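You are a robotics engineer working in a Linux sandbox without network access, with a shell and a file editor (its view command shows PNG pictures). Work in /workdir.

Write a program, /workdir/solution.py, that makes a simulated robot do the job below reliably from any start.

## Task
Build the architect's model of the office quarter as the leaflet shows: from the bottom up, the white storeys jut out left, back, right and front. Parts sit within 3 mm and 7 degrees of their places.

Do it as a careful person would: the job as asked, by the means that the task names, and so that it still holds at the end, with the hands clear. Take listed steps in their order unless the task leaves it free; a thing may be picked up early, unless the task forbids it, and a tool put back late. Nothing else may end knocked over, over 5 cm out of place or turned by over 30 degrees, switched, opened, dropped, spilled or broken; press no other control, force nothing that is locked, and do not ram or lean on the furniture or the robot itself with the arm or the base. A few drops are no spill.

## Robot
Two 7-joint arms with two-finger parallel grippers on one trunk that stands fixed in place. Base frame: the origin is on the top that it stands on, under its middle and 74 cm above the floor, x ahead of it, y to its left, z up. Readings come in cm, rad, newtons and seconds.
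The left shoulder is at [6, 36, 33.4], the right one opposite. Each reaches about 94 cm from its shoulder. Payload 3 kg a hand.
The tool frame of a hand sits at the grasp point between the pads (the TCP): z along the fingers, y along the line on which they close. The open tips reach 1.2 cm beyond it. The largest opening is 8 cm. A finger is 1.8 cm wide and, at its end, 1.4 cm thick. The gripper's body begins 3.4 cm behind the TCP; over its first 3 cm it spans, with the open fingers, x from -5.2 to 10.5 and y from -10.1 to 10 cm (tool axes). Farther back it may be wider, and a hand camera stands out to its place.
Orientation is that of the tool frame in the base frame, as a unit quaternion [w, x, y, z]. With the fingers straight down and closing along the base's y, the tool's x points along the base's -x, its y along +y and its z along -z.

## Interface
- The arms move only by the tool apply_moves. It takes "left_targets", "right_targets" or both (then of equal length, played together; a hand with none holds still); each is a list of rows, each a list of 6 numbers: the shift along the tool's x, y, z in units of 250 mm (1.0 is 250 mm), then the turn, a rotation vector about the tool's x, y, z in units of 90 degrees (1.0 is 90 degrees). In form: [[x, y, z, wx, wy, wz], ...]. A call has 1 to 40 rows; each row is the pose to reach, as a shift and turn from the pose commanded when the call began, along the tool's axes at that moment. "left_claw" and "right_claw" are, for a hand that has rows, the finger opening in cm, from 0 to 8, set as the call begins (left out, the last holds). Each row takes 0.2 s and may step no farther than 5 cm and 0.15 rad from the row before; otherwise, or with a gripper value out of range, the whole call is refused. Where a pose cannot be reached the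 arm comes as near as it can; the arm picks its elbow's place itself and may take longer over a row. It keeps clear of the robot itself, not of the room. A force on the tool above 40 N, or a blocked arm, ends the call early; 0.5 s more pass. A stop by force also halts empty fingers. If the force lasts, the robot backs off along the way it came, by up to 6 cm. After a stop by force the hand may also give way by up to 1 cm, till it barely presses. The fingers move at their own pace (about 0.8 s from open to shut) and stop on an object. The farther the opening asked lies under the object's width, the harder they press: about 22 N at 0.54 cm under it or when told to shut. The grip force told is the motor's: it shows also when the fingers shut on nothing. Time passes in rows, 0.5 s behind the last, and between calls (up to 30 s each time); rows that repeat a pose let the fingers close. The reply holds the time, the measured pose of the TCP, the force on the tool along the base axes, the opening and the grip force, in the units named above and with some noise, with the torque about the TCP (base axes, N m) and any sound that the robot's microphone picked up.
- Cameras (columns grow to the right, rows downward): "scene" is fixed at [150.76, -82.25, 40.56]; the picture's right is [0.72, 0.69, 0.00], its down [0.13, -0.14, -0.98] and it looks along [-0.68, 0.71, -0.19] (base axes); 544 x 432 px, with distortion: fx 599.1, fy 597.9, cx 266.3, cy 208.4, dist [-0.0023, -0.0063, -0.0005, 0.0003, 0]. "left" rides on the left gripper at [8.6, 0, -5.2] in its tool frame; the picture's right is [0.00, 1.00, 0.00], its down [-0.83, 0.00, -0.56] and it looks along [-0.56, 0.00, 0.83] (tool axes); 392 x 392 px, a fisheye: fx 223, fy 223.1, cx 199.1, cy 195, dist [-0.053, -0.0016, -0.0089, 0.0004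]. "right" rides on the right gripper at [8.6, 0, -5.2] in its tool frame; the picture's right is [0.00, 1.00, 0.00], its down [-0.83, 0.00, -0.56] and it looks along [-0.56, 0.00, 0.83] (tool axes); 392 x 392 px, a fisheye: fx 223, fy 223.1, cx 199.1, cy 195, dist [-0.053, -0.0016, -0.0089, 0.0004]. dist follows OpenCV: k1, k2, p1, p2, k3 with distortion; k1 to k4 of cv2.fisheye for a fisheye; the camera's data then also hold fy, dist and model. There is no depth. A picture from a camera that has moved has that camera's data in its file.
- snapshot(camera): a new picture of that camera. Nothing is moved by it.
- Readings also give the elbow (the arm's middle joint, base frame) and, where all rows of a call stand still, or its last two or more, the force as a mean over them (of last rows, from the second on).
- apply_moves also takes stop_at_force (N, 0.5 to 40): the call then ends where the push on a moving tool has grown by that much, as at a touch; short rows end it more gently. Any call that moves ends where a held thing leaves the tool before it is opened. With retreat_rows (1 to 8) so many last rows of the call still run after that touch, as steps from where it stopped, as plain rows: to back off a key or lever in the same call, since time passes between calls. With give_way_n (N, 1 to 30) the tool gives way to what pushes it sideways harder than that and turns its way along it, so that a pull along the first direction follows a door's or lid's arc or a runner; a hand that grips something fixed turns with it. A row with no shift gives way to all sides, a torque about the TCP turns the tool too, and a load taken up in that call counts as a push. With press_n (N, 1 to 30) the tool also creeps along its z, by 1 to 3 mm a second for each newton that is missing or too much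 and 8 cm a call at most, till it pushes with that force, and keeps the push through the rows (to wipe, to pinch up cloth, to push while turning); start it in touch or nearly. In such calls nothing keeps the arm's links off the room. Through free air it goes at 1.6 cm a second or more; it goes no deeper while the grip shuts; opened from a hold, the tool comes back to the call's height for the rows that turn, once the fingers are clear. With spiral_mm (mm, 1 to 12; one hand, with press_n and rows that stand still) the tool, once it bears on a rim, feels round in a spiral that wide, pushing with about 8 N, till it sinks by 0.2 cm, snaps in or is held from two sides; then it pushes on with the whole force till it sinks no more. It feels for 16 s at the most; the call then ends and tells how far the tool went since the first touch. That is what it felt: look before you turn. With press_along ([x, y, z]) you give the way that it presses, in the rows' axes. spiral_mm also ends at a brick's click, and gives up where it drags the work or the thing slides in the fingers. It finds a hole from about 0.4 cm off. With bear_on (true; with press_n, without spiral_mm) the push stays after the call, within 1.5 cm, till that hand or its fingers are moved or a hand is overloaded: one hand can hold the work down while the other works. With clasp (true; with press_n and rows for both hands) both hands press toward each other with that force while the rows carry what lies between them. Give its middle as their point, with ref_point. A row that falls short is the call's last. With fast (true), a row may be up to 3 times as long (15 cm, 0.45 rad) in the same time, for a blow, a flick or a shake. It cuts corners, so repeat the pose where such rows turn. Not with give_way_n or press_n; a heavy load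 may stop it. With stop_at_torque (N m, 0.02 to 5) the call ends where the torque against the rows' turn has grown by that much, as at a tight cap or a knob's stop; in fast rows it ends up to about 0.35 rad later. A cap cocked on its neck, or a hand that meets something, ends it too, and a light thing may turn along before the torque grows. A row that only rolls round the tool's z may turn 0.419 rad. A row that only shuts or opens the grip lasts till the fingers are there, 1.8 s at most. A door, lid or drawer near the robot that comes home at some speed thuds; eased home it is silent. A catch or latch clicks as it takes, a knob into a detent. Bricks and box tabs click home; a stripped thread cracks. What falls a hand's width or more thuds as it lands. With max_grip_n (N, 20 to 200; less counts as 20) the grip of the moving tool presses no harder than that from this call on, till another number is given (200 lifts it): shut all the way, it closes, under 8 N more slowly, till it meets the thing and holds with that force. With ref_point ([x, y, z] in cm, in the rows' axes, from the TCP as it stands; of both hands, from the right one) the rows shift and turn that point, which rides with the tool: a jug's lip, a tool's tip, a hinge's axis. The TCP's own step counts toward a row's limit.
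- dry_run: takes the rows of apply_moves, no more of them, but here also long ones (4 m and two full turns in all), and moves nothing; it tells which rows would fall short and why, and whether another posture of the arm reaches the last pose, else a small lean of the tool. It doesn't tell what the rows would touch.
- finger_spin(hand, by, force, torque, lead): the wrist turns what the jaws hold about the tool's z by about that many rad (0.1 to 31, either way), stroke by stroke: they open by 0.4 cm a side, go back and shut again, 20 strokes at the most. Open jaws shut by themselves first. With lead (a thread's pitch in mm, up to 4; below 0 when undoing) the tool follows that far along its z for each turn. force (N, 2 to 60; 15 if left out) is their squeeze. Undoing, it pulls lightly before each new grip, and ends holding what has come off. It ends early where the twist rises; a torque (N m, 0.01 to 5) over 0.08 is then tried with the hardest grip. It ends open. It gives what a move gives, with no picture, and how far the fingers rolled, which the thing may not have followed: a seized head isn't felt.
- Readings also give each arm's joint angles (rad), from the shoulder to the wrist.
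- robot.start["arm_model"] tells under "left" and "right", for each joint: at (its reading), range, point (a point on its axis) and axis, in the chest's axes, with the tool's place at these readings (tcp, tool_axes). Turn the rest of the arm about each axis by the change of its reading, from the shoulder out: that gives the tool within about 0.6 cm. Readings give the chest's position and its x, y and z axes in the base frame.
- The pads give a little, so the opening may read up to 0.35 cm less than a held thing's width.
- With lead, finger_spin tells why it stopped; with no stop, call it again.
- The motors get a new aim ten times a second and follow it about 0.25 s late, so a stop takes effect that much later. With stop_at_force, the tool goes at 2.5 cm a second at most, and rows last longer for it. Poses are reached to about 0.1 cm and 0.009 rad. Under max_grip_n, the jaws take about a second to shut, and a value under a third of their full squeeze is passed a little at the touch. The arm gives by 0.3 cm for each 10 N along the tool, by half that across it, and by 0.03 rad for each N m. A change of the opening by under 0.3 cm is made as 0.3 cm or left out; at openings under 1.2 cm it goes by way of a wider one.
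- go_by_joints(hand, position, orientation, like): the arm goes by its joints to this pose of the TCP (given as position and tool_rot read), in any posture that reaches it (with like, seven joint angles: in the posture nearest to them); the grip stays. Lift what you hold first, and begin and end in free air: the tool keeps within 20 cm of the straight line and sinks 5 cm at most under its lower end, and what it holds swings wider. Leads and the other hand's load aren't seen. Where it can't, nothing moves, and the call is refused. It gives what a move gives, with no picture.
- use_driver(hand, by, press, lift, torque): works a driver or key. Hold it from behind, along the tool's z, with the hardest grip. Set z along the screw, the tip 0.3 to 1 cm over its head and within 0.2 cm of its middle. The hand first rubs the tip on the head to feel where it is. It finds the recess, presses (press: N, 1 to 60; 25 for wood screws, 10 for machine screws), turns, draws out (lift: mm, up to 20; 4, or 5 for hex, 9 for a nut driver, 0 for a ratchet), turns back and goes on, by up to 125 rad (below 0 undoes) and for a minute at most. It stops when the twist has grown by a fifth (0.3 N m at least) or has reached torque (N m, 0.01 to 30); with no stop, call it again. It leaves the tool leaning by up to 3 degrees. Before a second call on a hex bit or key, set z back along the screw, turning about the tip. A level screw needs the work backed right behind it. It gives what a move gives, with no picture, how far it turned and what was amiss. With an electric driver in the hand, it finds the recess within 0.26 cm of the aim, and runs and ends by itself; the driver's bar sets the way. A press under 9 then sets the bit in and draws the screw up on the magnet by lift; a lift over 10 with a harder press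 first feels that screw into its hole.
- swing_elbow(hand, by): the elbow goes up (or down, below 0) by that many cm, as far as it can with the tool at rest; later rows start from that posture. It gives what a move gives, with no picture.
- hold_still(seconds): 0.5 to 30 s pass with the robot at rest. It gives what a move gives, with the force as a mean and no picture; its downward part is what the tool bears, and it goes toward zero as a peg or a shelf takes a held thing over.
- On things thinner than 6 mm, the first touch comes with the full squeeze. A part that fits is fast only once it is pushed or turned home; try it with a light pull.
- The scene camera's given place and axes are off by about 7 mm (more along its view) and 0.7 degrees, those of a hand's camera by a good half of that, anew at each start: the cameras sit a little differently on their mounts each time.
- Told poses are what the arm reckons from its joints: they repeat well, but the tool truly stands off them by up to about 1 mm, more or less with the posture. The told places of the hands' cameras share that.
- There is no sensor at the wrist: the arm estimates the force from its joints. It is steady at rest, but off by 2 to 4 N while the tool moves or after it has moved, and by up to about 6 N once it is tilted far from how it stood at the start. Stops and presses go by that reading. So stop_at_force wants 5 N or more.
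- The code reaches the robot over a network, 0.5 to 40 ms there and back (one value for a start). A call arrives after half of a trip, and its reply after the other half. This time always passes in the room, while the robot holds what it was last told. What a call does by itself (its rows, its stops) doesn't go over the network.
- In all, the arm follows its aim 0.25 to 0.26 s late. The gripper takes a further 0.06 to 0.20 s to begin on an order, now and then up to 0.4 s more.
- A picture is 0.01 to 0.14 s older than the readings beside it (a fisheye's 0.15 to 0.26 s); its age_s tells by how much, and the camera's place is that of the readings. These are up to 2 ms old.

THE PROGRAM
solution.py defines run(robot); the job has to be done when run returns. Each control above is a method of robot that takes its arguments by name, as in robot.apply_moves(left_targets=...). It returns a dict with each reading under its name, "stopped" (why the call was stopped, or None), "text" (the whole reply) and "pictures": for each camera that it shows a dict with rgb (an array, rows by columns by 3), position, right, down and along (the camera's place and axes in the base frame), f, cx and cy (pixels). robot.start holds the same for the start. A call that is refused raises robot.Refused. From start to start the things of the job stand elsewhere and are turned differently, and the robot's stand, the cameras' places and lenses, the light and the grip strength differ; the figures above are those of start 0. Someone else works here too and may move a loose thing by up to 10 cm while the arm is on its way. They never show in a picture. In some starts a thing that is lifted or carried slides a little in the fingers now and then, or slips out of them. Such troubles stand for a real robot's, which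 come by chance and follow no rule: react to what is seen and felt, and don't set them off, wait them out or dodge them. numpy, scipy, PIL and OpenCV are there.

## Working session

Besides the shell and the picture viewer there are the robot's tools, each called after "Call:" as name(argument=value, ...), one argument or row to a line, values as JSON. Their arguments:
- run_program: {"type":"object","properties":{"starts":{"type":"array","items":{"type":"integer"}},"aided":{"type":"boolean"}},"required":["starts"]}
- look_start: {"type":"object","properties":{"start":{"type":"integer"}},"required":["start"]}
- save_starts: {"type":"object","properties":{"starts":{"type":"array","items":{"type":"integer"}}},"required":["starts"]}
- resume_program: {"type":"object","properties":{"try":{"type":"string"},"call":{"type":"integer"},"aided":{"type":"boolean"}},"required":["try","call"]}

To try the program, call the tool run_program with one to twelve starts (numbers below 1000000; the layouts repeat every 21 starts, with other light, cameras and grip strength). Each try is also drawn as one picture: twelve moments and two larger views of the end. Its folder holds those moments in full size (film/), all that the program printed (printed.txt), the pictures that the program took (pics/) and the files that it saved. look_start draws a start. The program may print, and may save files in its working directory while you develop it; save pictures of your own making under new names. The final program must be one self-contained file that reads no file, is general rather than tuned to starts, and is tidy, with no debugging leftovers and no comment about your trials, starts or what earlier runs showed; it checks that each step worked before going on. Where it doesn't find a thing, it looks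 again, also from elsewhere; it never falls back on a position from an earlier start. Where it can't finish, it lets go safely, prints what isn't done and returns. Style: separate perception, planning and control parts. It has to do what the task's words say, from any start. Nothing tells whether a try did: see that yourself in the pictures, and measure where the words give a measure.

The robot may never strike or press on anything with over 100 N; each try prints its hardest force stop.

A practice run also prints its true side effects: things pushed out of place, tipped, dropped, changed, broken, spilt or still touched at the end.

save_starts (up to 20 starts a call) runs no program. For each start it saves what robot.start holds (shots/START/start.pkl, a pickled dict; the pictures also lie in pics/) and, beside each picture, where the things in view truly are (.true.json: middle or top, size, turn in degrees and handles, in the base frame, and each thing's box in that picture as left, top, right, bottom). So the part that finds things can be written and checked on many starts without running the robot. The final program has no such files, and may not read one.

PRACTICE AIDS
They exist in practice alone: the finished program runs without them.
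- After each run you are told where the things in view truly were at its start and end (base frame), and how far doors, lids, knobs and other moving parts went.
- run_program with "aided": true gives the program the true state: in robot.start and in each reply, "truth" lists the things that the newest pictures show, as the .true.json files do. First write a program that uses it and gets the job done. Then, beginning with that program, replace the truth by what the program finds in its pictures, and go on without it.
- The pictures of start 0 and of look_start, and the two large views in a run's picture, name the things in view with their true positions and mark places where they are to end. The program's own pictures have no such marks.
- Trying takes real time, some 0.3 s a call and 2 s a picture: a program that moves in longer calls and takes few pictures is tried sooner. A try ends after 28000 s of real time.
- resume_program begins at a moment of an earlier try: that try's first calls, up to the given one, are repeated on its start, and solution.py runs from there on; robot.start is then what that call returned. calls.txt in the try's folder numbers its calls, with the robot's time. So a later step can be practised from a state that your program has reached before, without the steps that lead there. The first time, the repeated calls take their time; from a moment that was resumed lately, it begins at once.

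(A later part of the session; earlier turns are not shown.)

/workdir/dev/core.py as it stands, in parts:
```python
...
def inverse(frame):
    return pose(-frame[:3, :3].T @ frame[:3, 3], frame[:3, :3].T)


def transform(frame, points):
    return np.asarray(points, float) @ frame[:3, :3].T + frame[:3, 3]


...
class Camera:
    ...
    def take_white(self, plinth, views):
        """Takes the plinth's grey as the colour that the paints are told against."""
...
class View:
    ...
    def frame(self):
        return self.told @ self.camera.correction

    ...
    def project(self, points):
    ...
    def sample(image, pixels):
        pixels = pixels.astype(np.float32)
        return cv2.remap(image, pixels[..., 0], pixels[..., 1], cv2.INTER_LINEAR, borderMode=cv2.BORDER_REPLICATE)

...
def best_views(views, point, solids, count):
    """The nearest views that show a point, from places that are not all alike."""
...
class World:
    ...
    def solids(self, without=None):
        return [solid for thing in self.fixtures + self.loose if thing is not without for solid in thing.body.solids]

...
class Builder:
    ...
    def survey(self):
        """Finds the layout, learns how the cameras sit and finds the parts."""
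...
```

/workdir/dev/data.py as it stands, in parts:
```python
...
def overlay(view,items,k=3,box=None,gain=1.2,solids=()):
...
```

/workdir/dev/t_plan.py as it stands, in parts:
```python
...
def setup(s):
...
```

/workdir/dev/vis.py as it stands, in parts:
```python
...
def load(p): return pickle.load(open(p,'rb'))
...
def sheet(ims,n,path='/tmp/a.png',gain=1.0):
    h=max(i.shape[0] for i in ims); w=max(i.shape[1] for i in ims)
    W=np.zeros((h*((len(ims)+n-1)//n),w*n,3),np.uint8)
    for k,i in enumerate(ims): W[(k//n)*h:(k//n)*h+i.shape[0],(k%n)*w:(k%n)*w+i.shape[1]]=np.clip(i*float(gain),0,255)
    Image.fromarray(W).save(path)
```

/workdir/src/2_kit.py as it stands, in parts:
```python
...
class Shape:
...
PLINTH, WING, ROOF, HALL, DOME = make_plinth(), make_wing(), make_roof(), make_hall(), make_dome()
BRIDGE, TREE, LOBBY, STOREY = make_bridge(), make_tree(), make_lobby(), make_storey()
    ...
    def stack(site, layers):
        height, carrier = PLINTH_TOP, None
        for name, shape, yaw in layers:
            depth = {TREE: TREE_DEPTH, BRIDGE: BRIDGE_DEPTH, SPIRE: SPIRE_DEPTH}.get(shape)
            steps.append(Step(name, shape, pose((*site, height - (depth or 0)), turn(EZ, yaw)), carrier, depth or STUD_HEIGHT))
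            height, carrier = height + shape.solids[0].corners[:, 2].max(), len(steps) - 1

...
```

```bash
cd /workdir/dev; export OMP_NUM_THREADS=1; cat > /tmp/o.py <<'E'
import sys; sys.path.insert(0,'/workdir/dev')
from t_plan import *
W,arms,PL=setup(15); V,T,P,cams=survey(15)
for c in cams.values(): c.take_white(P,V[:10])
ims=[]
for t in W.loose:
    if t.shape is TREE and t.frame[2,2]>.8:
        print(t.frame[:3,3],transform(inverse(W.board.frame),t.frame[:3,3]),t.frame[:3,2])
        vs=best_views(V,t.centre,W.solids(t),4)
        ims+=[overlay(v,[(TREE,t.frame)],5,(t.centre,30),solids=W.solids(t)) for v in vs]
print([t for t in T if 'tree' in t['name']])
d=vis.load('/workdir/runs/007_start39/solar roof_above.pkl') if os.path.exists('/workdir/runs/007_start39/solar roof_above.pkl') else None
W,arms,PL=setup(10); V,T,P,cams=survey(10)
t=[t for t in W.loose if t.shape is ROOF][0]; print(t.frame)
for v in best_views(V,t.centre,[],2):
    u,w=np.meshgrid(np.arange(-5,5,1/60),np.arange(-2.5,2.5,1/60))
    im=v.sample(v.pic['rgb'],v.project(transform(t.frame,np.stack([u,w,0*u+(0 if t.frame[2,2]<0 else 1.5)],-1))))
    ims+=[im[:,:300],im[:,300:]]
vis.sheet(ims,4)
E
python /tmp/o.py; ls ../runs/007_start39 | head -30
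```

```text
[64.159 15.974  1.347] [  4.844 -10.474   1.347] [0.23  0.128 0.965]
[66.154  6.381  1.572] [ -4.853 -11.88    1.572] [-0.156 -0.264  0.952]
[{'name': 'model tree', 'centre': [68.2, -2.5, 2.1], 'size': [2.3, 2.3, 5.0], 'yaw': 166.0, 'tilt': 90, 'foot_top_z': [0.9, 3.2]}]
[[ 0.956  0.295  0.    47.373]
 [ 0.295 -0.956  0.    45.834]
 [ 0.     0.    -1.     2.423]
 [ 0.     0.     0.     1.   ]]
calls.txt
dome_0.pkl
dome_45.pkl
dome_80.pkl
dome_above.pkl
dome_held.pkl
dome_open.pkl
film
film.png
footbridge_0.pkl
footbridge_45.pkl
footbridge_80.pkl
footbridge_above.pkl
footbridge_held.pkl
footbridge_open.pkl
jutting storey_0.pkl
jutting storey_45.pkl
jutting storey_80.pkl
jutting storey_above.pkl
jutting storey_held.pkl
jutting storey_open.pkl
lobby block_0.pkl
lobby block_45.pkl
lobby block_80.pkl
lobby block_above.pkl
lobby block_held.pkl
lobby block_open.pkl
model tree_0.pkl
model tree_45.pkl
model tree_80.pkl
```

View /tmp/a.png

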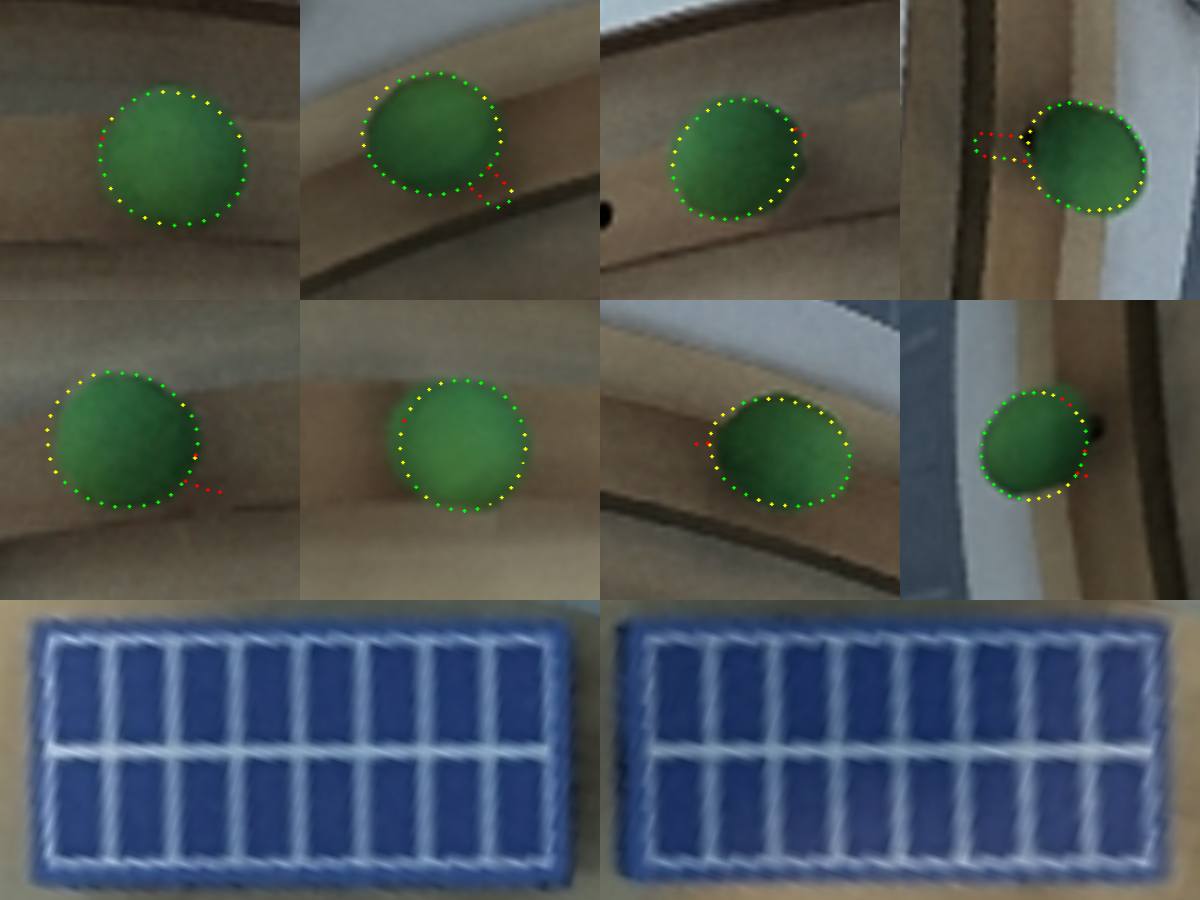

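```bash
cd /workdir && ls -la . src dev && cat src/1_geometry.py src/2_kit.py
```

```text
.:
total 180
drwxr-xr-x  8 agent agent   4096 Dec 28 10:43 .
drwxr-xr-x 22 root  root    4096 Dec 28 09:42 ..
drwxr-xr-x  2 agent agent   4096 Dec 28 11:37 dev
-rw-r--r--  1 agent agent  23634 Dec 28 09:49 layouts.txt
drwxr-xr-x  2 agent agent   4096 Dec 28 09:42 pics
drwxr-xr-x 13 agent agent   4096 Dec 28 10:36 runs
drwxr-xr-x 25 agent agent   4096 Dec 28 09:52 shots
-rw-r--r--  1 agent agent 121739 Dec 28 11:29 solution.py
drwxr-xr-x  2 agent agent   4096 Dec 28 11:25 src
drwxr-xr-x  3 agent agent   4096 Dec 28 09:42 start0

dev:
total 188
drwxr-xr-x 2 agent agent   4096 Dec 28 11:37 .
drwxr-xr-x 8 agent agent   4096 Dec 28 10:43 ..
-rw-r--r-- 1 agent agent   1677 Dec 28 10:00 base.py
-rwxr-xr-x 1 agent agent    266 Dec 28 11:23 build.sh
-rw-r--r-- 1 agent agent 115550 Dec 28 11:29 core.py
-rw-r--r-- 1 agent agent   2928 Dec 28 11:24 data.py
-rw-r--r-- 1 agent agent   6189 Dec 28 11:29 debug.py
-rw-r--r-- 1 agent agent    884 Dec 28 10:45 t_cal.py
-rw-r--r-- 1 agent agent   1996 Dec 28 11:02 t_find.py
-rw-r--r-- 1 agent agent    476 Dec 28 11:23 t_lay.py
-rw-r--r-- 1 agent agent   1421 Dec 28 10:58 t_m.py
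-rw-r--r-- 1 agent agent    733 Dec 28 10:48 t_or.py
-rw-r--r-- 1 agent agent   2463 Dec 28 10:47 t_parts.py
-rw-r--r-- 1 agent agent   1193 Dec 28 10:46 t_pl.py
-rw-r--r-- 1 agent agent   3567 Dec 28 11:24 t_plan.py
-rw-r--r-- 1 agent agent    411 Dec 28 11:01 t_show.py
-rw-r--r-- 1 agent agent    902 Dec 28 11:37 t_state.py
-rw-r--r-- 1 agent agent   2157 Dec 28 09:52 vis.py

src:
total 128
drwxr-xr-x 2 agent agent  4096 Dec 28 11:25 .
drwxr-xr-x 8 agent agent  4096 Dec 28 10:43 ..
-rw-r--r-- 1 agent agent  7277 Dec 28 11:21 1_geometry.py
-rw-r--r-- 1 agent agent 19921 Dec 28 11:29 2_kit.py
-rw-r--r-- 1 agent agent 36178 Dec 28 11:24 3_perception.py
-rw-r--r-- 1 agent agent 27237 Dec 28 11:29 4_planning.py
-rw-r--r-- 1 agent agent  4607 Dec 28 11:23 5_control.py
-rw-r--r-- 1 agent agent 20330 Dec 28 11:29 6_job.py
"""Builds the architect's model of the office quarter with two arms.

Lengths are in cm, poses are 4x4 matrices in the robot's base frame. The file has six parts:
geometry, the kit (shapes and the leaflet's steps), perception, planning, control and the job.
"""
import itertools
from collections import namedtuple
from functools import cached_property, lru_cache

import cv2
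import numpy as np
from scipy.spatial import ConvexHull
from scipy.spatial.distance import cdist
from scipy.spatial.transform import Rotation

# ======================================================================================
# Geometry
# ======================================================================================

EX, EY, EZ = np.eye(3)


def unit(v):
    v = np.asarray(v, float)
    return v / (np.linalg.norm(v, axis=-1, keepdims=True) + 1e-12)


def turn(axis, degrees):
    return Rotation.from_rotvec(unit(axis) * np.radians(degrees)).as_matrix()


def pose(position=(0, 0, 0), rotation=np.eye(3)):
    result = np.eye(4)
    result[:3, :3], result[:3, 3] = rotation, position
    return result


def inverse(frame):
    return pose(-frame[:3, :3].T @ frame[:3, 3], frame[:3, :3].T)


def transform(frame, points):
    return np.asarray(points, float) @ frame[:3, :3].T + frame[:3, 3]


def shifted(frame, shift):
    return pose(frame[:3, 3] + shift, frame[:3, :3])


def raised(frame, height):
    return shifted(frame, EZ * height)


def backed(tool, distance):
    """The tool's pose drawn back along its fingers."""
    return shifted(tool, -distance * tool[:3, 2])


def twisted(frame, twist, centre):
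    """The frame shifted by twist[:3] and turned about centre by the rotation vector twist[3:]."""
    rotation = Rotation.from_rotvec(twist[3:]).as_matrix()
    return pose(centre + twist[:3] + rotation @ (frame[:3, 3] - centre), rotation @ frame[:3, :3])


def twist_between(start, end, point=(0, 0, 0)):
    """Shift of a point that rides with the frame, and the frame's rotation vector."""
    spin = Rotation.from_matrix(end[:3, :3] @ start[:3, :3].T).as_rotvec()
    return np.r_[transform(end, point) - transform(start, point), spin]


def degrees_between(a, b):
    return np.degrees(np.arccos(np.clip(np.sum(unit(a) * unit(b), axis=-1), -1, 1)))


def rotation_onto(a, b):
    """The smallest rotation that takes direction a to direction b."""
    axis = np.cross(a, b)
    if np.linalg.norm(axis) < 1e-9:
        axis = np.cross(a, EX if abs(a[0]) < 0.9 else EY)
    return turn(axis, degrees_between(a, b))


def heading(direction):
    return np.degrees(np.arctan2(direction[..., 1], direction[..., 0]))


def wrapped_degrees(angle):
    return (angle + 180) % 360 - 180


def yaws(step, start=0.0, end=360.0):
    return np.array([turn(EZ, yaw) for yaw in np.arange(start, end, step)])


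def grid(middle, reach, step):
    """Points on a level square, or rectangle, about a middle."""
    xs, ys = (np.arange(-int(half / step + 0.5), int(half / step + 0.5) + 1) * step for half in np.broadcast_to(reach, 2))
    return np.array([(x, y, 0) for x in xs for y in ys]) + middle


def block_of_points(middle, reach, top):
    """Points that fill the space over a level square, or rectangle, up to a height."""
    return np.vstack([grid((*middle[:2], z), reach, 0.75) for z in np.arange(0.9, top, 0.9)])


class Solid:
    """A convex body, as the half spaces normals . p + offsets <= 0."""

    def __init__(self, corners, planes=None):
        self.corners = np.asarray(corners, float)
        if planes is None:
            planes = np.unique(ConvexHull(self.corners).equations.round(5), axis=0)
        self.normals, self.offsets = planes[:, :3], planes[:, 3]
        self.centre = (self.corners.min(0) + self.corners.max(0)) / 2
        self.radius = np.linalg.norm(self.corners - self.centre, axis=1).max()

    @classmethod
    def box(cls, low, high):
        planes = np.c_[np.r_[np.eye(3), -np.eye(3)], np.r_[-np.asarray(high, float), low]]
        return cls(list(itertools.product(*zip(low, high))), planes)

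    @classmethod
    def lathe(cls, profile, sides=16):
        angles = np.arange(sides) * 2 * np.pi / sides
        return cls([(r * np.cos(a), r * np.sin(a), z) for r, z in profile for a in angles])

    def placed(self, frame):
        normals = self.normals @ frame[:3, :3].T
        return Solid(transform(frame, self.corners), np.c_[normals, self.offsets - normals @ frame[:3, 3]])

    def distance(self, points):
        """A lower bound of each point's distance from the body, negative inside."""
        return (points @ self.normals.T + self.offsets).max(-1)

    def hides(self, eye, points, shrink=0.04):
        """Which of the points the body hides from the eye."""
        rays = points - eye
        along = np.clip(rays @ (self.centre - eye) / np.sum(rays * rays, 1), 0, 1)
        hidden = np.linalg.norm(eye + along[:, None] * rays - self.centre, axis=1) < self.radius
        if hidden.any():
            rate = rays[hidden] @ self.normals.T
            rate[np.abs(rate) < 1e-9] = 1e-9
            crossing = -(self.normals @ eye + self.offsets + shrink) / rate
            enter = np.where(rate < 0, crossing, 0).max(1).clip(0)
            leave = np.where(rate > 0, crossing, 1).min(1).clip(None, 1)
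            hidden[hidden] = enter < leave
        return hidden

    def skin(self, spacing):
        """Points along the edges of the body and across its faces."""
        edges = {tuple(sorted(pair)) for face in ConvexHull(self.corners).simplices for pair in itertools.combinations(face, 2)}
        return np.vstack([np.linspace(start, end, 2 + int(np.linalg.norm(end - start) / spacing))
                          for start, end in self.corners[sorted(edges)]])


class Body:
    """Some solids, with points on their skin."""

    def __init__(self, solids, skin=np.zeros((0, 3))):
        self.solids, self.skin = solids, skin
        self.centres = np.array([solid.centre for solid in solids]).reshape(-1, 3)
        self.radii = np.array([solid.radius for solid in solids])

    @classmethod
    def wrapped(cls, solids, spacing):
        return cls(solids, np.unique(np.vstack([solid.skin(spacing) for solid in solids]).round(2), axis=0))

    @classmethod
    def joined(cls, bodies):
        return cls([solid for body in bodies for solid in body.solids], np.vstack([body.skin for body in bodies]))

    def placed(self, frame):
        return Body([solid.placed(frame) for solid in self.solids], transform(frame, self.skin))

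    def distances(self, points, most=2.0):
        """Each point's distance from the solids, negative inside of them, up to a most."""
        result = np.full(len(points), most)
        near = cdist(self.centres, points) < self.radii[:, None] + most
        for index in np.flatnonzero(near.any(1)):
            result[near[index]] = np.minimum(result[near[index]], self.solids[index].distance(points[near[index]]))
        return result

    def gap(self, other, frame):
        """The distance to another body that stands at a frame."""
        return min(self.distances(transform(frame, other.skin)).min(initial=2.0),
                   other.distances(transform(inverse(frame), self.skin)).min(initial=2.0))


TABLE = Body([Solid.box((-200, -200, -20), (200, 200, 0))])


# ======================================================================================
# The kit: shapes of the parts and the leaflet's steps
# ======================================================================================

# Paints as (brightness, warmth, greenness) against the plinth's grey, see colour_tones().
PAINTS = {
    "grey": (0.0, 0.0, 0.0), "river": (-0.29, -0.31, 0.07), "lawn": (-0.31, 0.09, 0.275),
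    "plot": (-0.26, -0.02, 0.0), "clay": (-0.29, 0.175, -0.05), "sand": (-0.2, 0.06, 0.03),
    "hole": (-1.8, 0.1, 0.0), "walnut": (-1.2, 0.2, -0.02), "board": (-0.35, 0.15, 0.026),
    "rack": (-0.7, 0.25, 0.02), "paper": (-0.25, 0.075, 0.0), "white": (-0.1, -0.01, 0.0),
    "glass": (-1.0, -0.13, 0.02), "slate": (-1.05, -0.055, -0.034), "lit": (-0.8, 0.3, 0.1),
    "orange": (-0.9, 0.45, -0.11), "pane": (-0.6, 0.1, 0.0), "navy": (-0.95, -0.32, -0.09),
    "cream": (-0.35, 0.085, 0.046), "teal": (-0.8, -0.28, 0.31), "red": (-1.1, 0.46, -0.4),
    "green": (-0.85, 0.07, 0.39), "leaf": (-0.95, 0.04, 0.51), "yellow": (-0.65, 0.49, 0.33),
    "bark": (-1.0, 0.25, 0.0), "steel": (-0.4, 0.0, -0.01),
    "mirror": (-0.5, 0.05, 0.005), "plan": (-0.8, 0.08, 0.06),
}
PAINT_INDEX = {name: index for index, name in enumerate(PAINTS)}
UNKNOWN_PAINT = -1

# A place to pinch a part. For a round part closing is None: any direction across its axis.
# The pads' middles may stay short of the point by each of the setbacks.
Grip = namedtuple("Grip", "point closing width cost setbacks")


class Shape:
    """A rigid thing: convex solids, edges and outlines to look for, painted spots and grips.

    Each edge sample holds, for the two faces that meet there, the normal, the paint and a vector
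< truncated lines 293-349 >
...* np.hypot(r1 - r0, z1 - z0) / 0.35))
            for angle in np.arange(min(count, 20)) * 2 * np.pi / max(1, min(count, 20)):
                out = np.array([np.cos(angle), np.sin(angle), 0])
                self.add_spots([out * radius + EZ * (z0 + z1) / 2], unit(out * (z1 - z0) + EZ * (r0 - r1)), paint)

    def ring(self, centre, radius):
        count = max(8, int(round(2 * np.pi * radius / self.spacing)))
        for angle in np.arange(count) * 2 * np.pi / count:
            out = np.array([np.cos(angle), np.sin(angle), 0])
            yield np.asarray(centre) + radius * out, out, np.cross(EZ, out)

    def add_rim(self, radius, height, top, side):
        """The sharp edge between a round body's top and its side."""
        for point, out, tangent in self.ring((0, 0, height), radius):
            self.add_edge([point], tangent, [EZ, out], [-0.6 * radius * out, -0.6 * EZ], [top, side], 0.7)

    def add_disc(self, centre, radius, paint, ground, normal=EZ):
        for point, out, tangent in self.ring(centre, radius):
            self.add_edge([point], tangent, [normal, normal], [-2 * radius * out, out], [paint, ground])

    def add_panel(self, centre, half_a, half_b, paint, ground, ends=True):
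        """A painted rectangle that faces along half_a x half_b."""
        centre, half_a, half_b = (np.array(v, float) for v in (centre, half_a, half_b))
        normal = unit(np.cross(half_a, half_b))
        for run, out in [(half_a, half_b), (half_a, -half_b), (half_b, half_a), (half_b, -half_a)][:4 if ends else 2]:
            points = self.along(centre + out - run, centre + out + run, min(0.25, np.linalg.norm(run) / 2))
            self.add_edge(points, unit(run), [normal, normal], [-2 * out, unit(out)], [paint, ground])

    def add_windows(self, middle, half, height, rows, paint, wall):
        """Rows of windows round the four sides of a box, up to a height."""
        pitch = (height - 0.16) / rows
        for row, out in itertools.product(range(rows), (EX, EY, -EX, -EY)):
            centre = middle + out * (*half, 0) + EZ * (0.08 + (row + 0.475) * pitch)
            self.add_panel(centre, np.cross(EZ, out) * (half[0] - 0.19, half[1] - 0.19, 0), EZ * 0.285 * pitch, paint, wall)

    def add_stud(self, centre, half, paint, weight=0.5):
        """A chamfered stud; half is its radius, or its half length and half width."""
        layers = [(0, 0), (0, STUD_HEIGHT - 0.18), (0.18, STUD_HEIGHT)]
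        if np.isscalar(half):
            corners = Solid.lathe([(half - inset, z) for inset, z in layers]).corners
        else:
            corners = np.array([(sx * (half[0] - inset), sy * (half[1] - inset), z)
                                for inset, z in layers for sx in (-1, 1) for sy in (-1, 1)])
        self.solids.append(Solid(corners + centre))
        self.outlines.append((corners + centre, PAINT_INDEX[paint], weight))

    def add_socket(self, half, paint):
        if np.isscalar(half):
            self.add_disc((0, 0, 0), half, paint, paint, -EZ)
        else:
            self.add_panel((0, 0, 0), EY * half[1], EX * half[0], paint, paint)

    def buried(self, points, depth):
        return np.any([solid.distance(points) < -depth for solid in self.solids], axis=0)

    def finish(self, main_paint=None):
        """Packs the samples into arrays, without those at the joints between solids."""
        columns = [np.array(column) for column in zip(*self.edge_rows)] or \
            [np.zeros((0,) + size, kind) for size, kind in
             [((3,), float), ((3,), float), ((2, 3), float), ((2, 3), float), ((2,), int), ((), float)]]
        points, _, normals, across = columns[:4]
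        joint = np.zeros(len(points), bool)
        for face in range(2):
            joint |= self.buried(points + 0.05 * normals[:, face] + 0.05 * unit(across[:, face]), 0.01)
        self.edge_points, self.edge_tangents, self.edge_normals, self.edge_across, self.edge_paints, \
            self.edge_weights = (column[~joint] for column in columns)
        points, normals, paints = (np.array(column) for column in zip(*self.spot_rows))
        free = ~self.buried(points + 0.05 * normals, 0.0)
        self.spot_points, self.spot_normals, self.spot_paints = points[free], normals[free], paints[free]
        self.corners = np.vstack([solid.corners for solid in self.solids])
        self.centre = (self.corners.min(0) + self.corners.max(0)) / 2
        self.radius = np.linalg.norm(self.corners - self.centre, axis=1).max()
        self.anchor = self.solids[0].centre
        self.main_paint = PAINT_INDEX.get(main_paint, np.bincount(self.spot_paints).argmax())
        self.skin = np.vstack([self.corners, self.edge_points[::2], *self.skin_rows])
        return self

    @cached_property
    def body(self):
        return Body(self.solids, self.skin)

    @cached_property
    def symmetries(self):
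        """The turns about its own z that leave the shape as it is."""
        return np.array([pose(rotation=rotation) for rotation in yaws(360 / (self.symmetry or 24))])


STUD_HEIGHT = 0.7
STUD, LONG_STUD = (0.75, 0.75), (2.5, 0.75)
BOARD_TOP, RACK_TOP, PLINTH_TOP = 0.9, 2.4, 1.8
TOWER_SITE, WING_SITE, HALL_SITE, BRIDGE_SITE = (-6.0, 3.5), (6.8, 6.0), (7.8, -5.5), (0.0, -5.0)
TREE_SITES = [(7.0, 0.4), (-10.0, -7.4), (-10.0, -3.4), (-5.8, -7.4)]
PEG_RADIUS, HOLE_RADIUS = 0.27, 0.3
TREE_DEPTH, BRIDGE_DEPTH, SPIRE_DEPTH = 1.1, 0.8, 0.9
LEAFLET_LEAN, LEAFLET_FOOT = turn(EX, -30), 0.68


def make_block(name, size, paint, symmetry, stud=STUD, socket=STUD, windows=None, jut=0.0):
    """A block with its socket at the origin; it juts out along x by so much more than the other way.

    Its windows are given as the height that they fill, the number of rows and their paint.
    """
    shape = Shape(name, symmetry)
    half = np.array(size[:2]) / 2
    low, high = (jut / 2 - half[0], -half[1], 0), (jut / 2 + half[0], half[1], size[2])
    shape.add_box(low, high, paint, glazed=windows[0] if windows else 0)
    if windows:
        shape.add_windows((jut / 2, 0, 0), half, *windows, paint)
    shape.add_socket(np.add(socket, 0.07), paint)
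    if stud:
        shape.add_stud((0, 0, size[2]), stud, paint)
    for axis, closing in enumerate(np.eye(3)):
        offsets = [[0] if other in (axis, 2) else [step for step in (0, -1.2, 1.2, -2.4, 2.4) if abs(step) < half[other] - 0.4]
                   for other in range(3)]
        shape.grips += [Grip(shape.solids[0].centre + offset, closing, size[axis], 0.4 * np.linalg.norm(offset) + (axis == 2), (0, 0.4, 0.8))
                        for offset in itertools.product(*offsets) if size[axis] < 7]
    return shape


def make_storey():
    return make_block("storey", (7.6, 5, 2.4), "white", 1, windows=(2.4, 2, "glass"), jut=2.6).finish()


def make_lobby():
    return make_block("lobby block", (5.6, 5.6, 2.2), "slate", 4, windows=(2.2, 1, "lit")).finish()


def make_garden():
    return make_block("roof garden", (5, 5, 1.6), "green", 4).finish()


def make_top():
    shape = make_block("tower top", (3.4, 3.4, 2.4), "yellow", 4, stud=None, windows=(1.2, 1, "glass"))
    shape.add_disc((0, 0, 2.4), HOLE_RADIUS, "hole", "yellow")
    return shape.finish()


def make_wing():
    return make_block("wing floor", (9, 4.4, 2), "orange", 2, LONG_STUD, LONG_STUD, (2, 2, "pane")).finish()


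def make_roof():
    return make_block("solar roof", (9, 4.4, 1.5), "navy", 2, None, LONG_STUD).finish()


def make_hall():
    shape = Shape("round hall", 0)
    shape.add_round([(2.5, 0), (2.5, 2.2)], "cream")
    shape.add_rim(2.5, 2.2, "cream", "cream")
    shape.add_stud((0, 0, 2.2), 0.75, "cream")
    shape.add_socket(0.82, "cream")
    shape.grips = [Grip((0, 0, 1.1), None, 5.0, 0, (0, 0.4, 0.8))]
    return shape.finish()


def make_dome():
    shape = Shape("dome", 0)
    shape.add_round([(2.5, 0), (2.5, 0.9), (2.45, 1.35), (2.28, 1.85), (1.94, 2.32), (1.44, 2.68), (0.78, 2.92),
                     (0.05, 3.0)], "teal")
    shape.add_socket(0.82, "teal")
    shape.grips = [Grip((0, 0, 0.75), None, 5.0, 0, (0, 0.4, 0.6))]
    return shape.finish()


def make_bridge():
    shape = Shape("footbridge", 2, 0.3)
    shape.add_box((-3.6, -1, 2.0), (3.6, 1, 2.8), "red")
    for side in (-1, 1):
        shape.add_box((side * 2.6 - 0.6, -1, 0.15), (side * 2.6 + 0.6, 1, 2.0), "red")
        shape.solids.append(Solid.box((side * 2.6 - 0.45, -0.85, 0), (side * 2.6 + 0.45, 0.85, 0.15)))
        shape.add_box((-3.6, side * 0.9 - 0.1, 2.8), (3.6, side * 0.9 + 0.1, 3.3), "red")
        shape.grips += [Grip((side * 1.3, 0, 2.5), EY, 2.0, 0.6, (0, 0.4)), Grip((side * 2.6, 0, 2.3), EY, 2.0, 1.2, (0, 0.4)),
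                        Grip((side * 2.6, 0, 1.65), EZ, 3.3, 2.0, (0, 0.2)), Grip((side * 0.7, 0, 2.65), EZ, 1.3, 2.0, (0, 0.2))]
    shape.grips += [Grip((0, 0, 2.5), EY, 2.0, 0, (0, 0.4)), Grip((0, 0, 2.5), EX, 7.2, 2.0, (0, 0.2, 0.4))]
    return shape.finish()


def make_tree():
    shape = Shape("tree", 0, 0.25)
    shape.add_round([(0.5, 2.2), (1.0, 2.55), (1.15, 3.2), (1.15, 3.7), (1.02, 4.3), (0.65, 4.8), (0.05, 5.0)], "leaf")
    shape.add_round([(0.17, 0), (PEG_RADIUS, 0.12), (PEG_RADIUS, 2.2)], "bark")
    shape.grips = [Grip((0, 0, 3.45), None, 2.3, 0, (0, 0.4)), Grip((0, 0, 0.95), None, 0.54, 1.0, (0, 0.45)),
                   Grip((0, 0, 0.4), None, 0.54, 2.0, (0, 0.45))]
    return shape.finish()


def make_spire():
    shape = Shape("spire", 0, 0.25)
    shape.add_round([(0.7, 0.9), (0.7, 2.3)], "mirror")
    shape.add_round([(0.17, 0), (PEG_RADIUS, 0.12), (PEG_RADIUS, 0.9)], "mirror")
    shape.add_round([(PEG_RADIUS, 2.3), (0.16, 5.6)], "mirror")
    shape.add_rim(0.7, 2.3, "steel", "mirror")
    shape.add_spots([point for point, _, _ in shape.ring((0, 0, 2.3), 0.48)], EZ, "steel")
    shape.grips = [Grip((0, 0, 1.9), None, 1.4, 0, (0, 0.45)), Grip((0, 0, 2.15), None, 1.4, 0.5, (0, 0.45)),
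                   Grip((0, 0, -0.2), None, 0.54, 2.0, (0, 0.45))]
    return shape.finish("steel")


def make_plinth():
    shape = Shape("plinth", 1, 0.7)
    shape.solids.append(Solid.box((-12, -9.5, 0), (12, 9.5, PLINTH_TOP)))

    def paint(x, y, half_x, half_y, name, ground="grey", ends=True):
        shape.add_panel((x, y, PLINTH_TOP), EY * half_y, -EX * half_x, name, ground, ends)
        spots = [(x + a * half_x, y + b * half_y, PLINTH_TOP) for a in (-0.7, 0.7) for b in (-0.7, -0.2, 0.2, 0.7)]
        shape.add_spots(spots, EZ, name)

    shape.add_panel((0, 0, PLINTH_TOP), EX * 11.85, EY * 9.35, "grey", "walnut")
    paint(0, 0, 1.2, 9.35, "river", ends=False)
    paint(*TOWER_SITE, 3.0, 3.0, "plot")
    paint(*WING_SITE, 4.6, 2.3, "clay")
    paint(6.75, 0.4, 4.75, 1.8, "lawn")
    paint(-7.75, -5.4, 3.75, 3.6, "lawn")
    for side in (-1, 1):
        shape.add_panel((2.6 * side, BRIDGE_SITE[1], PLINTH_TOP), EX * 0.65, EY * 1.05, "hole", "grey")
    shape.add_disc((*HALL_SITE, PLINTH_TOP), 2.6, "sand", "grey")
    for site in TREE_SITES:
        shape.add_disc((*site, PLINTH_TOP), HOLE_RADIUS, "hole", "lawn")
    shape.add_spots([(x, y, PLINTH_TOP) for x, y in [(-10.5, 8), (-6, 8), (-2, 8), (-10.5, 3), (-2, 3), (-10.5, -0.5),
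                                                     (-2.5, -1), (-2.5, -8), (3, -8), (3.5, -2.5), (11, -8.5)]], EZ, "grey")
    for site, half in [(TOWER_SITE, STUD), (WING_SITE, LONG_STUD), (HALL_SITE, 0.75)]:
        shape.add_stud((*site, PLINTH_TOP), half, "plot", 0.2)
    return shape.finish()


def make_board():
    """The board that the kit lies on, with the rack for the trees and the spire."""
    shape = Shape("board", 1, 1.2)
    shape.add_box((-36.55, -15.95, 0), (36.75, 15.95, BOARD_TOP), "board")
    shape.spacing = 0.6
    shape.add_box((-12.05, -13.2, BOARD_TOP), (12.95, -10.8, RACK_TOP), "rack")
    holes = 5.5 * np.arange(5) - 10.55
    for x in holes:
        shape.add_disc((x, -12, RACK_TOP), HOLE_RADIUS, "hole", "rack")
    shape.finish()
    shape.solids[1:] = [Solid.box((-12.05, y - 0.42, 0), (12.95, y + 0.42, RACK_TOP)) for y in (-12.78, -11.22)]
    shape.solids += [Solid.box((x0, -13.2, 0), (x1, -10.8, RACK_TOP))
                     for x0, x1 in zip([-12.05, *holes + 0.36], [*holes - 0.36, 12.95])]
    return shape


def make_leaflet():
    """The leaflet on its stand, with its origin in the middle of its lower edge and z up its page."""
    shape = Shape("leaflet", 1, 1.2)
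    shape.add_box((-21, 0, 0), (21, 0.4, 29.7), "paper", spots=False)
    shape.add_spots([(x, 0, z) for x in np.linspace(-20, 20, 9) for z in (0.6, 1.2)], -EY, "paper")
    shape.add_spots([(x, 0, z) for x in (-20.3, 20.3) for z in np.linspace(3, 24, 8)], -EY, "paper")
    shape.add_panel((12.08, 0, 4.45), EX * 4.38, EZ * 3.45, "plan", "paper")
    for x, z, paint in [(14, 6.6, "navy"), (15.3, 6.6, "navy"), (14.9, 2.4, "teal"), (8.5, 2.4, "green"), (9.8, 2.8, "green")]:
        shape.add_spots([(x, 0, z)] * 2, -EY, paint)
    shape.finish()
    shape.anchor = np.zeros(3)
    page = shape.corners @ LEAFLET_LEAN.T
    shape.solids = [Solid(np.r_[page, page * (1, 1, 0) - EZ * LEAFLET_FOOT] @ LEAFLET_LEAN)]
    return shape


BOARD, LEAFLET = make_board(), make_leaflet()
PLINTH, WING, ROOF, HALL, DOME = make_plinth(), make_wing(), make_roof(), make_hall(), make_dome()
BRIDGE, TREE, LOBBY, STOREY = make_bridge(), make_tree(), make_lobby(), make_storey()
GARDEN, TOP, SPIRE = make_garden(), make_top(), make_spire()

# A step of the leaflet: the part's place in the plinth's frame (x to the right, y to the back),
# the index of the step whose part carries it, and how far it sinks over a stud or into a hole.
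Step = namedtuple("Step", "name shape place carrier depth")


def leaflet_steps():
    steps = []

    def stack(site, layers):
        height, carrier = PLINTH_TOP, None
        for name, shape, yaw in layers:
            depth = {TREE: TREE_DEPTH, BRIDGE: BRIDGE_DEPTH, SPIRE: SPIRE_DEPTH}.get(shape)
            steps.append(Step(name, shape, pose((*site, height - (depth or 0)), turn(EZ, yaw)), carrier, depth or STUD_HEIGHT))
            height, carrier = height + shape.solids[0].corners[:, 2].max(), len(steps) - 1

    stack(WING_SITE, [("lower wing floor", WING, 0), ("upper wing floor", WING, 0), ("solar roof", ROOF, 0)])
    stack(HALL_SITE, [("round hall", HALL, 0), ("dome", DOME, 0)])
    stack(BRIDGE_SITE, [("footbridge", BRIDGE, 0)])
    for number, site in enumerate(TREE_SITES, 1):
        stack(site, [(f"tree {number}", TREE, 0)])
    stack(TOWER_SITE, [("lobby block", LOBBY, 0), ("storey jutting left", STOREY, 180), ("storey jutting back", STOREY, 90),
                       ("storey jutting right", STOREY, 0), ("storey jutting front", STOREY, -90),
                       ("roof garden", GARDEN, 0), ("tower top", TOP, 0), ("spire", SPIRE, 0)])
    return steps


STEPS = leaflet_steps()

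# The parts by kind, from the plainest to tell apart to the hardest.
KIT = {shape: sum(step.shape is shape for step in STEPS)
       for shape in (WING, ROOF, DOME, BRIDGE, TOP, GARDEN, TREE, LOBBY, HALL, STOREY, SPIRE)}
```

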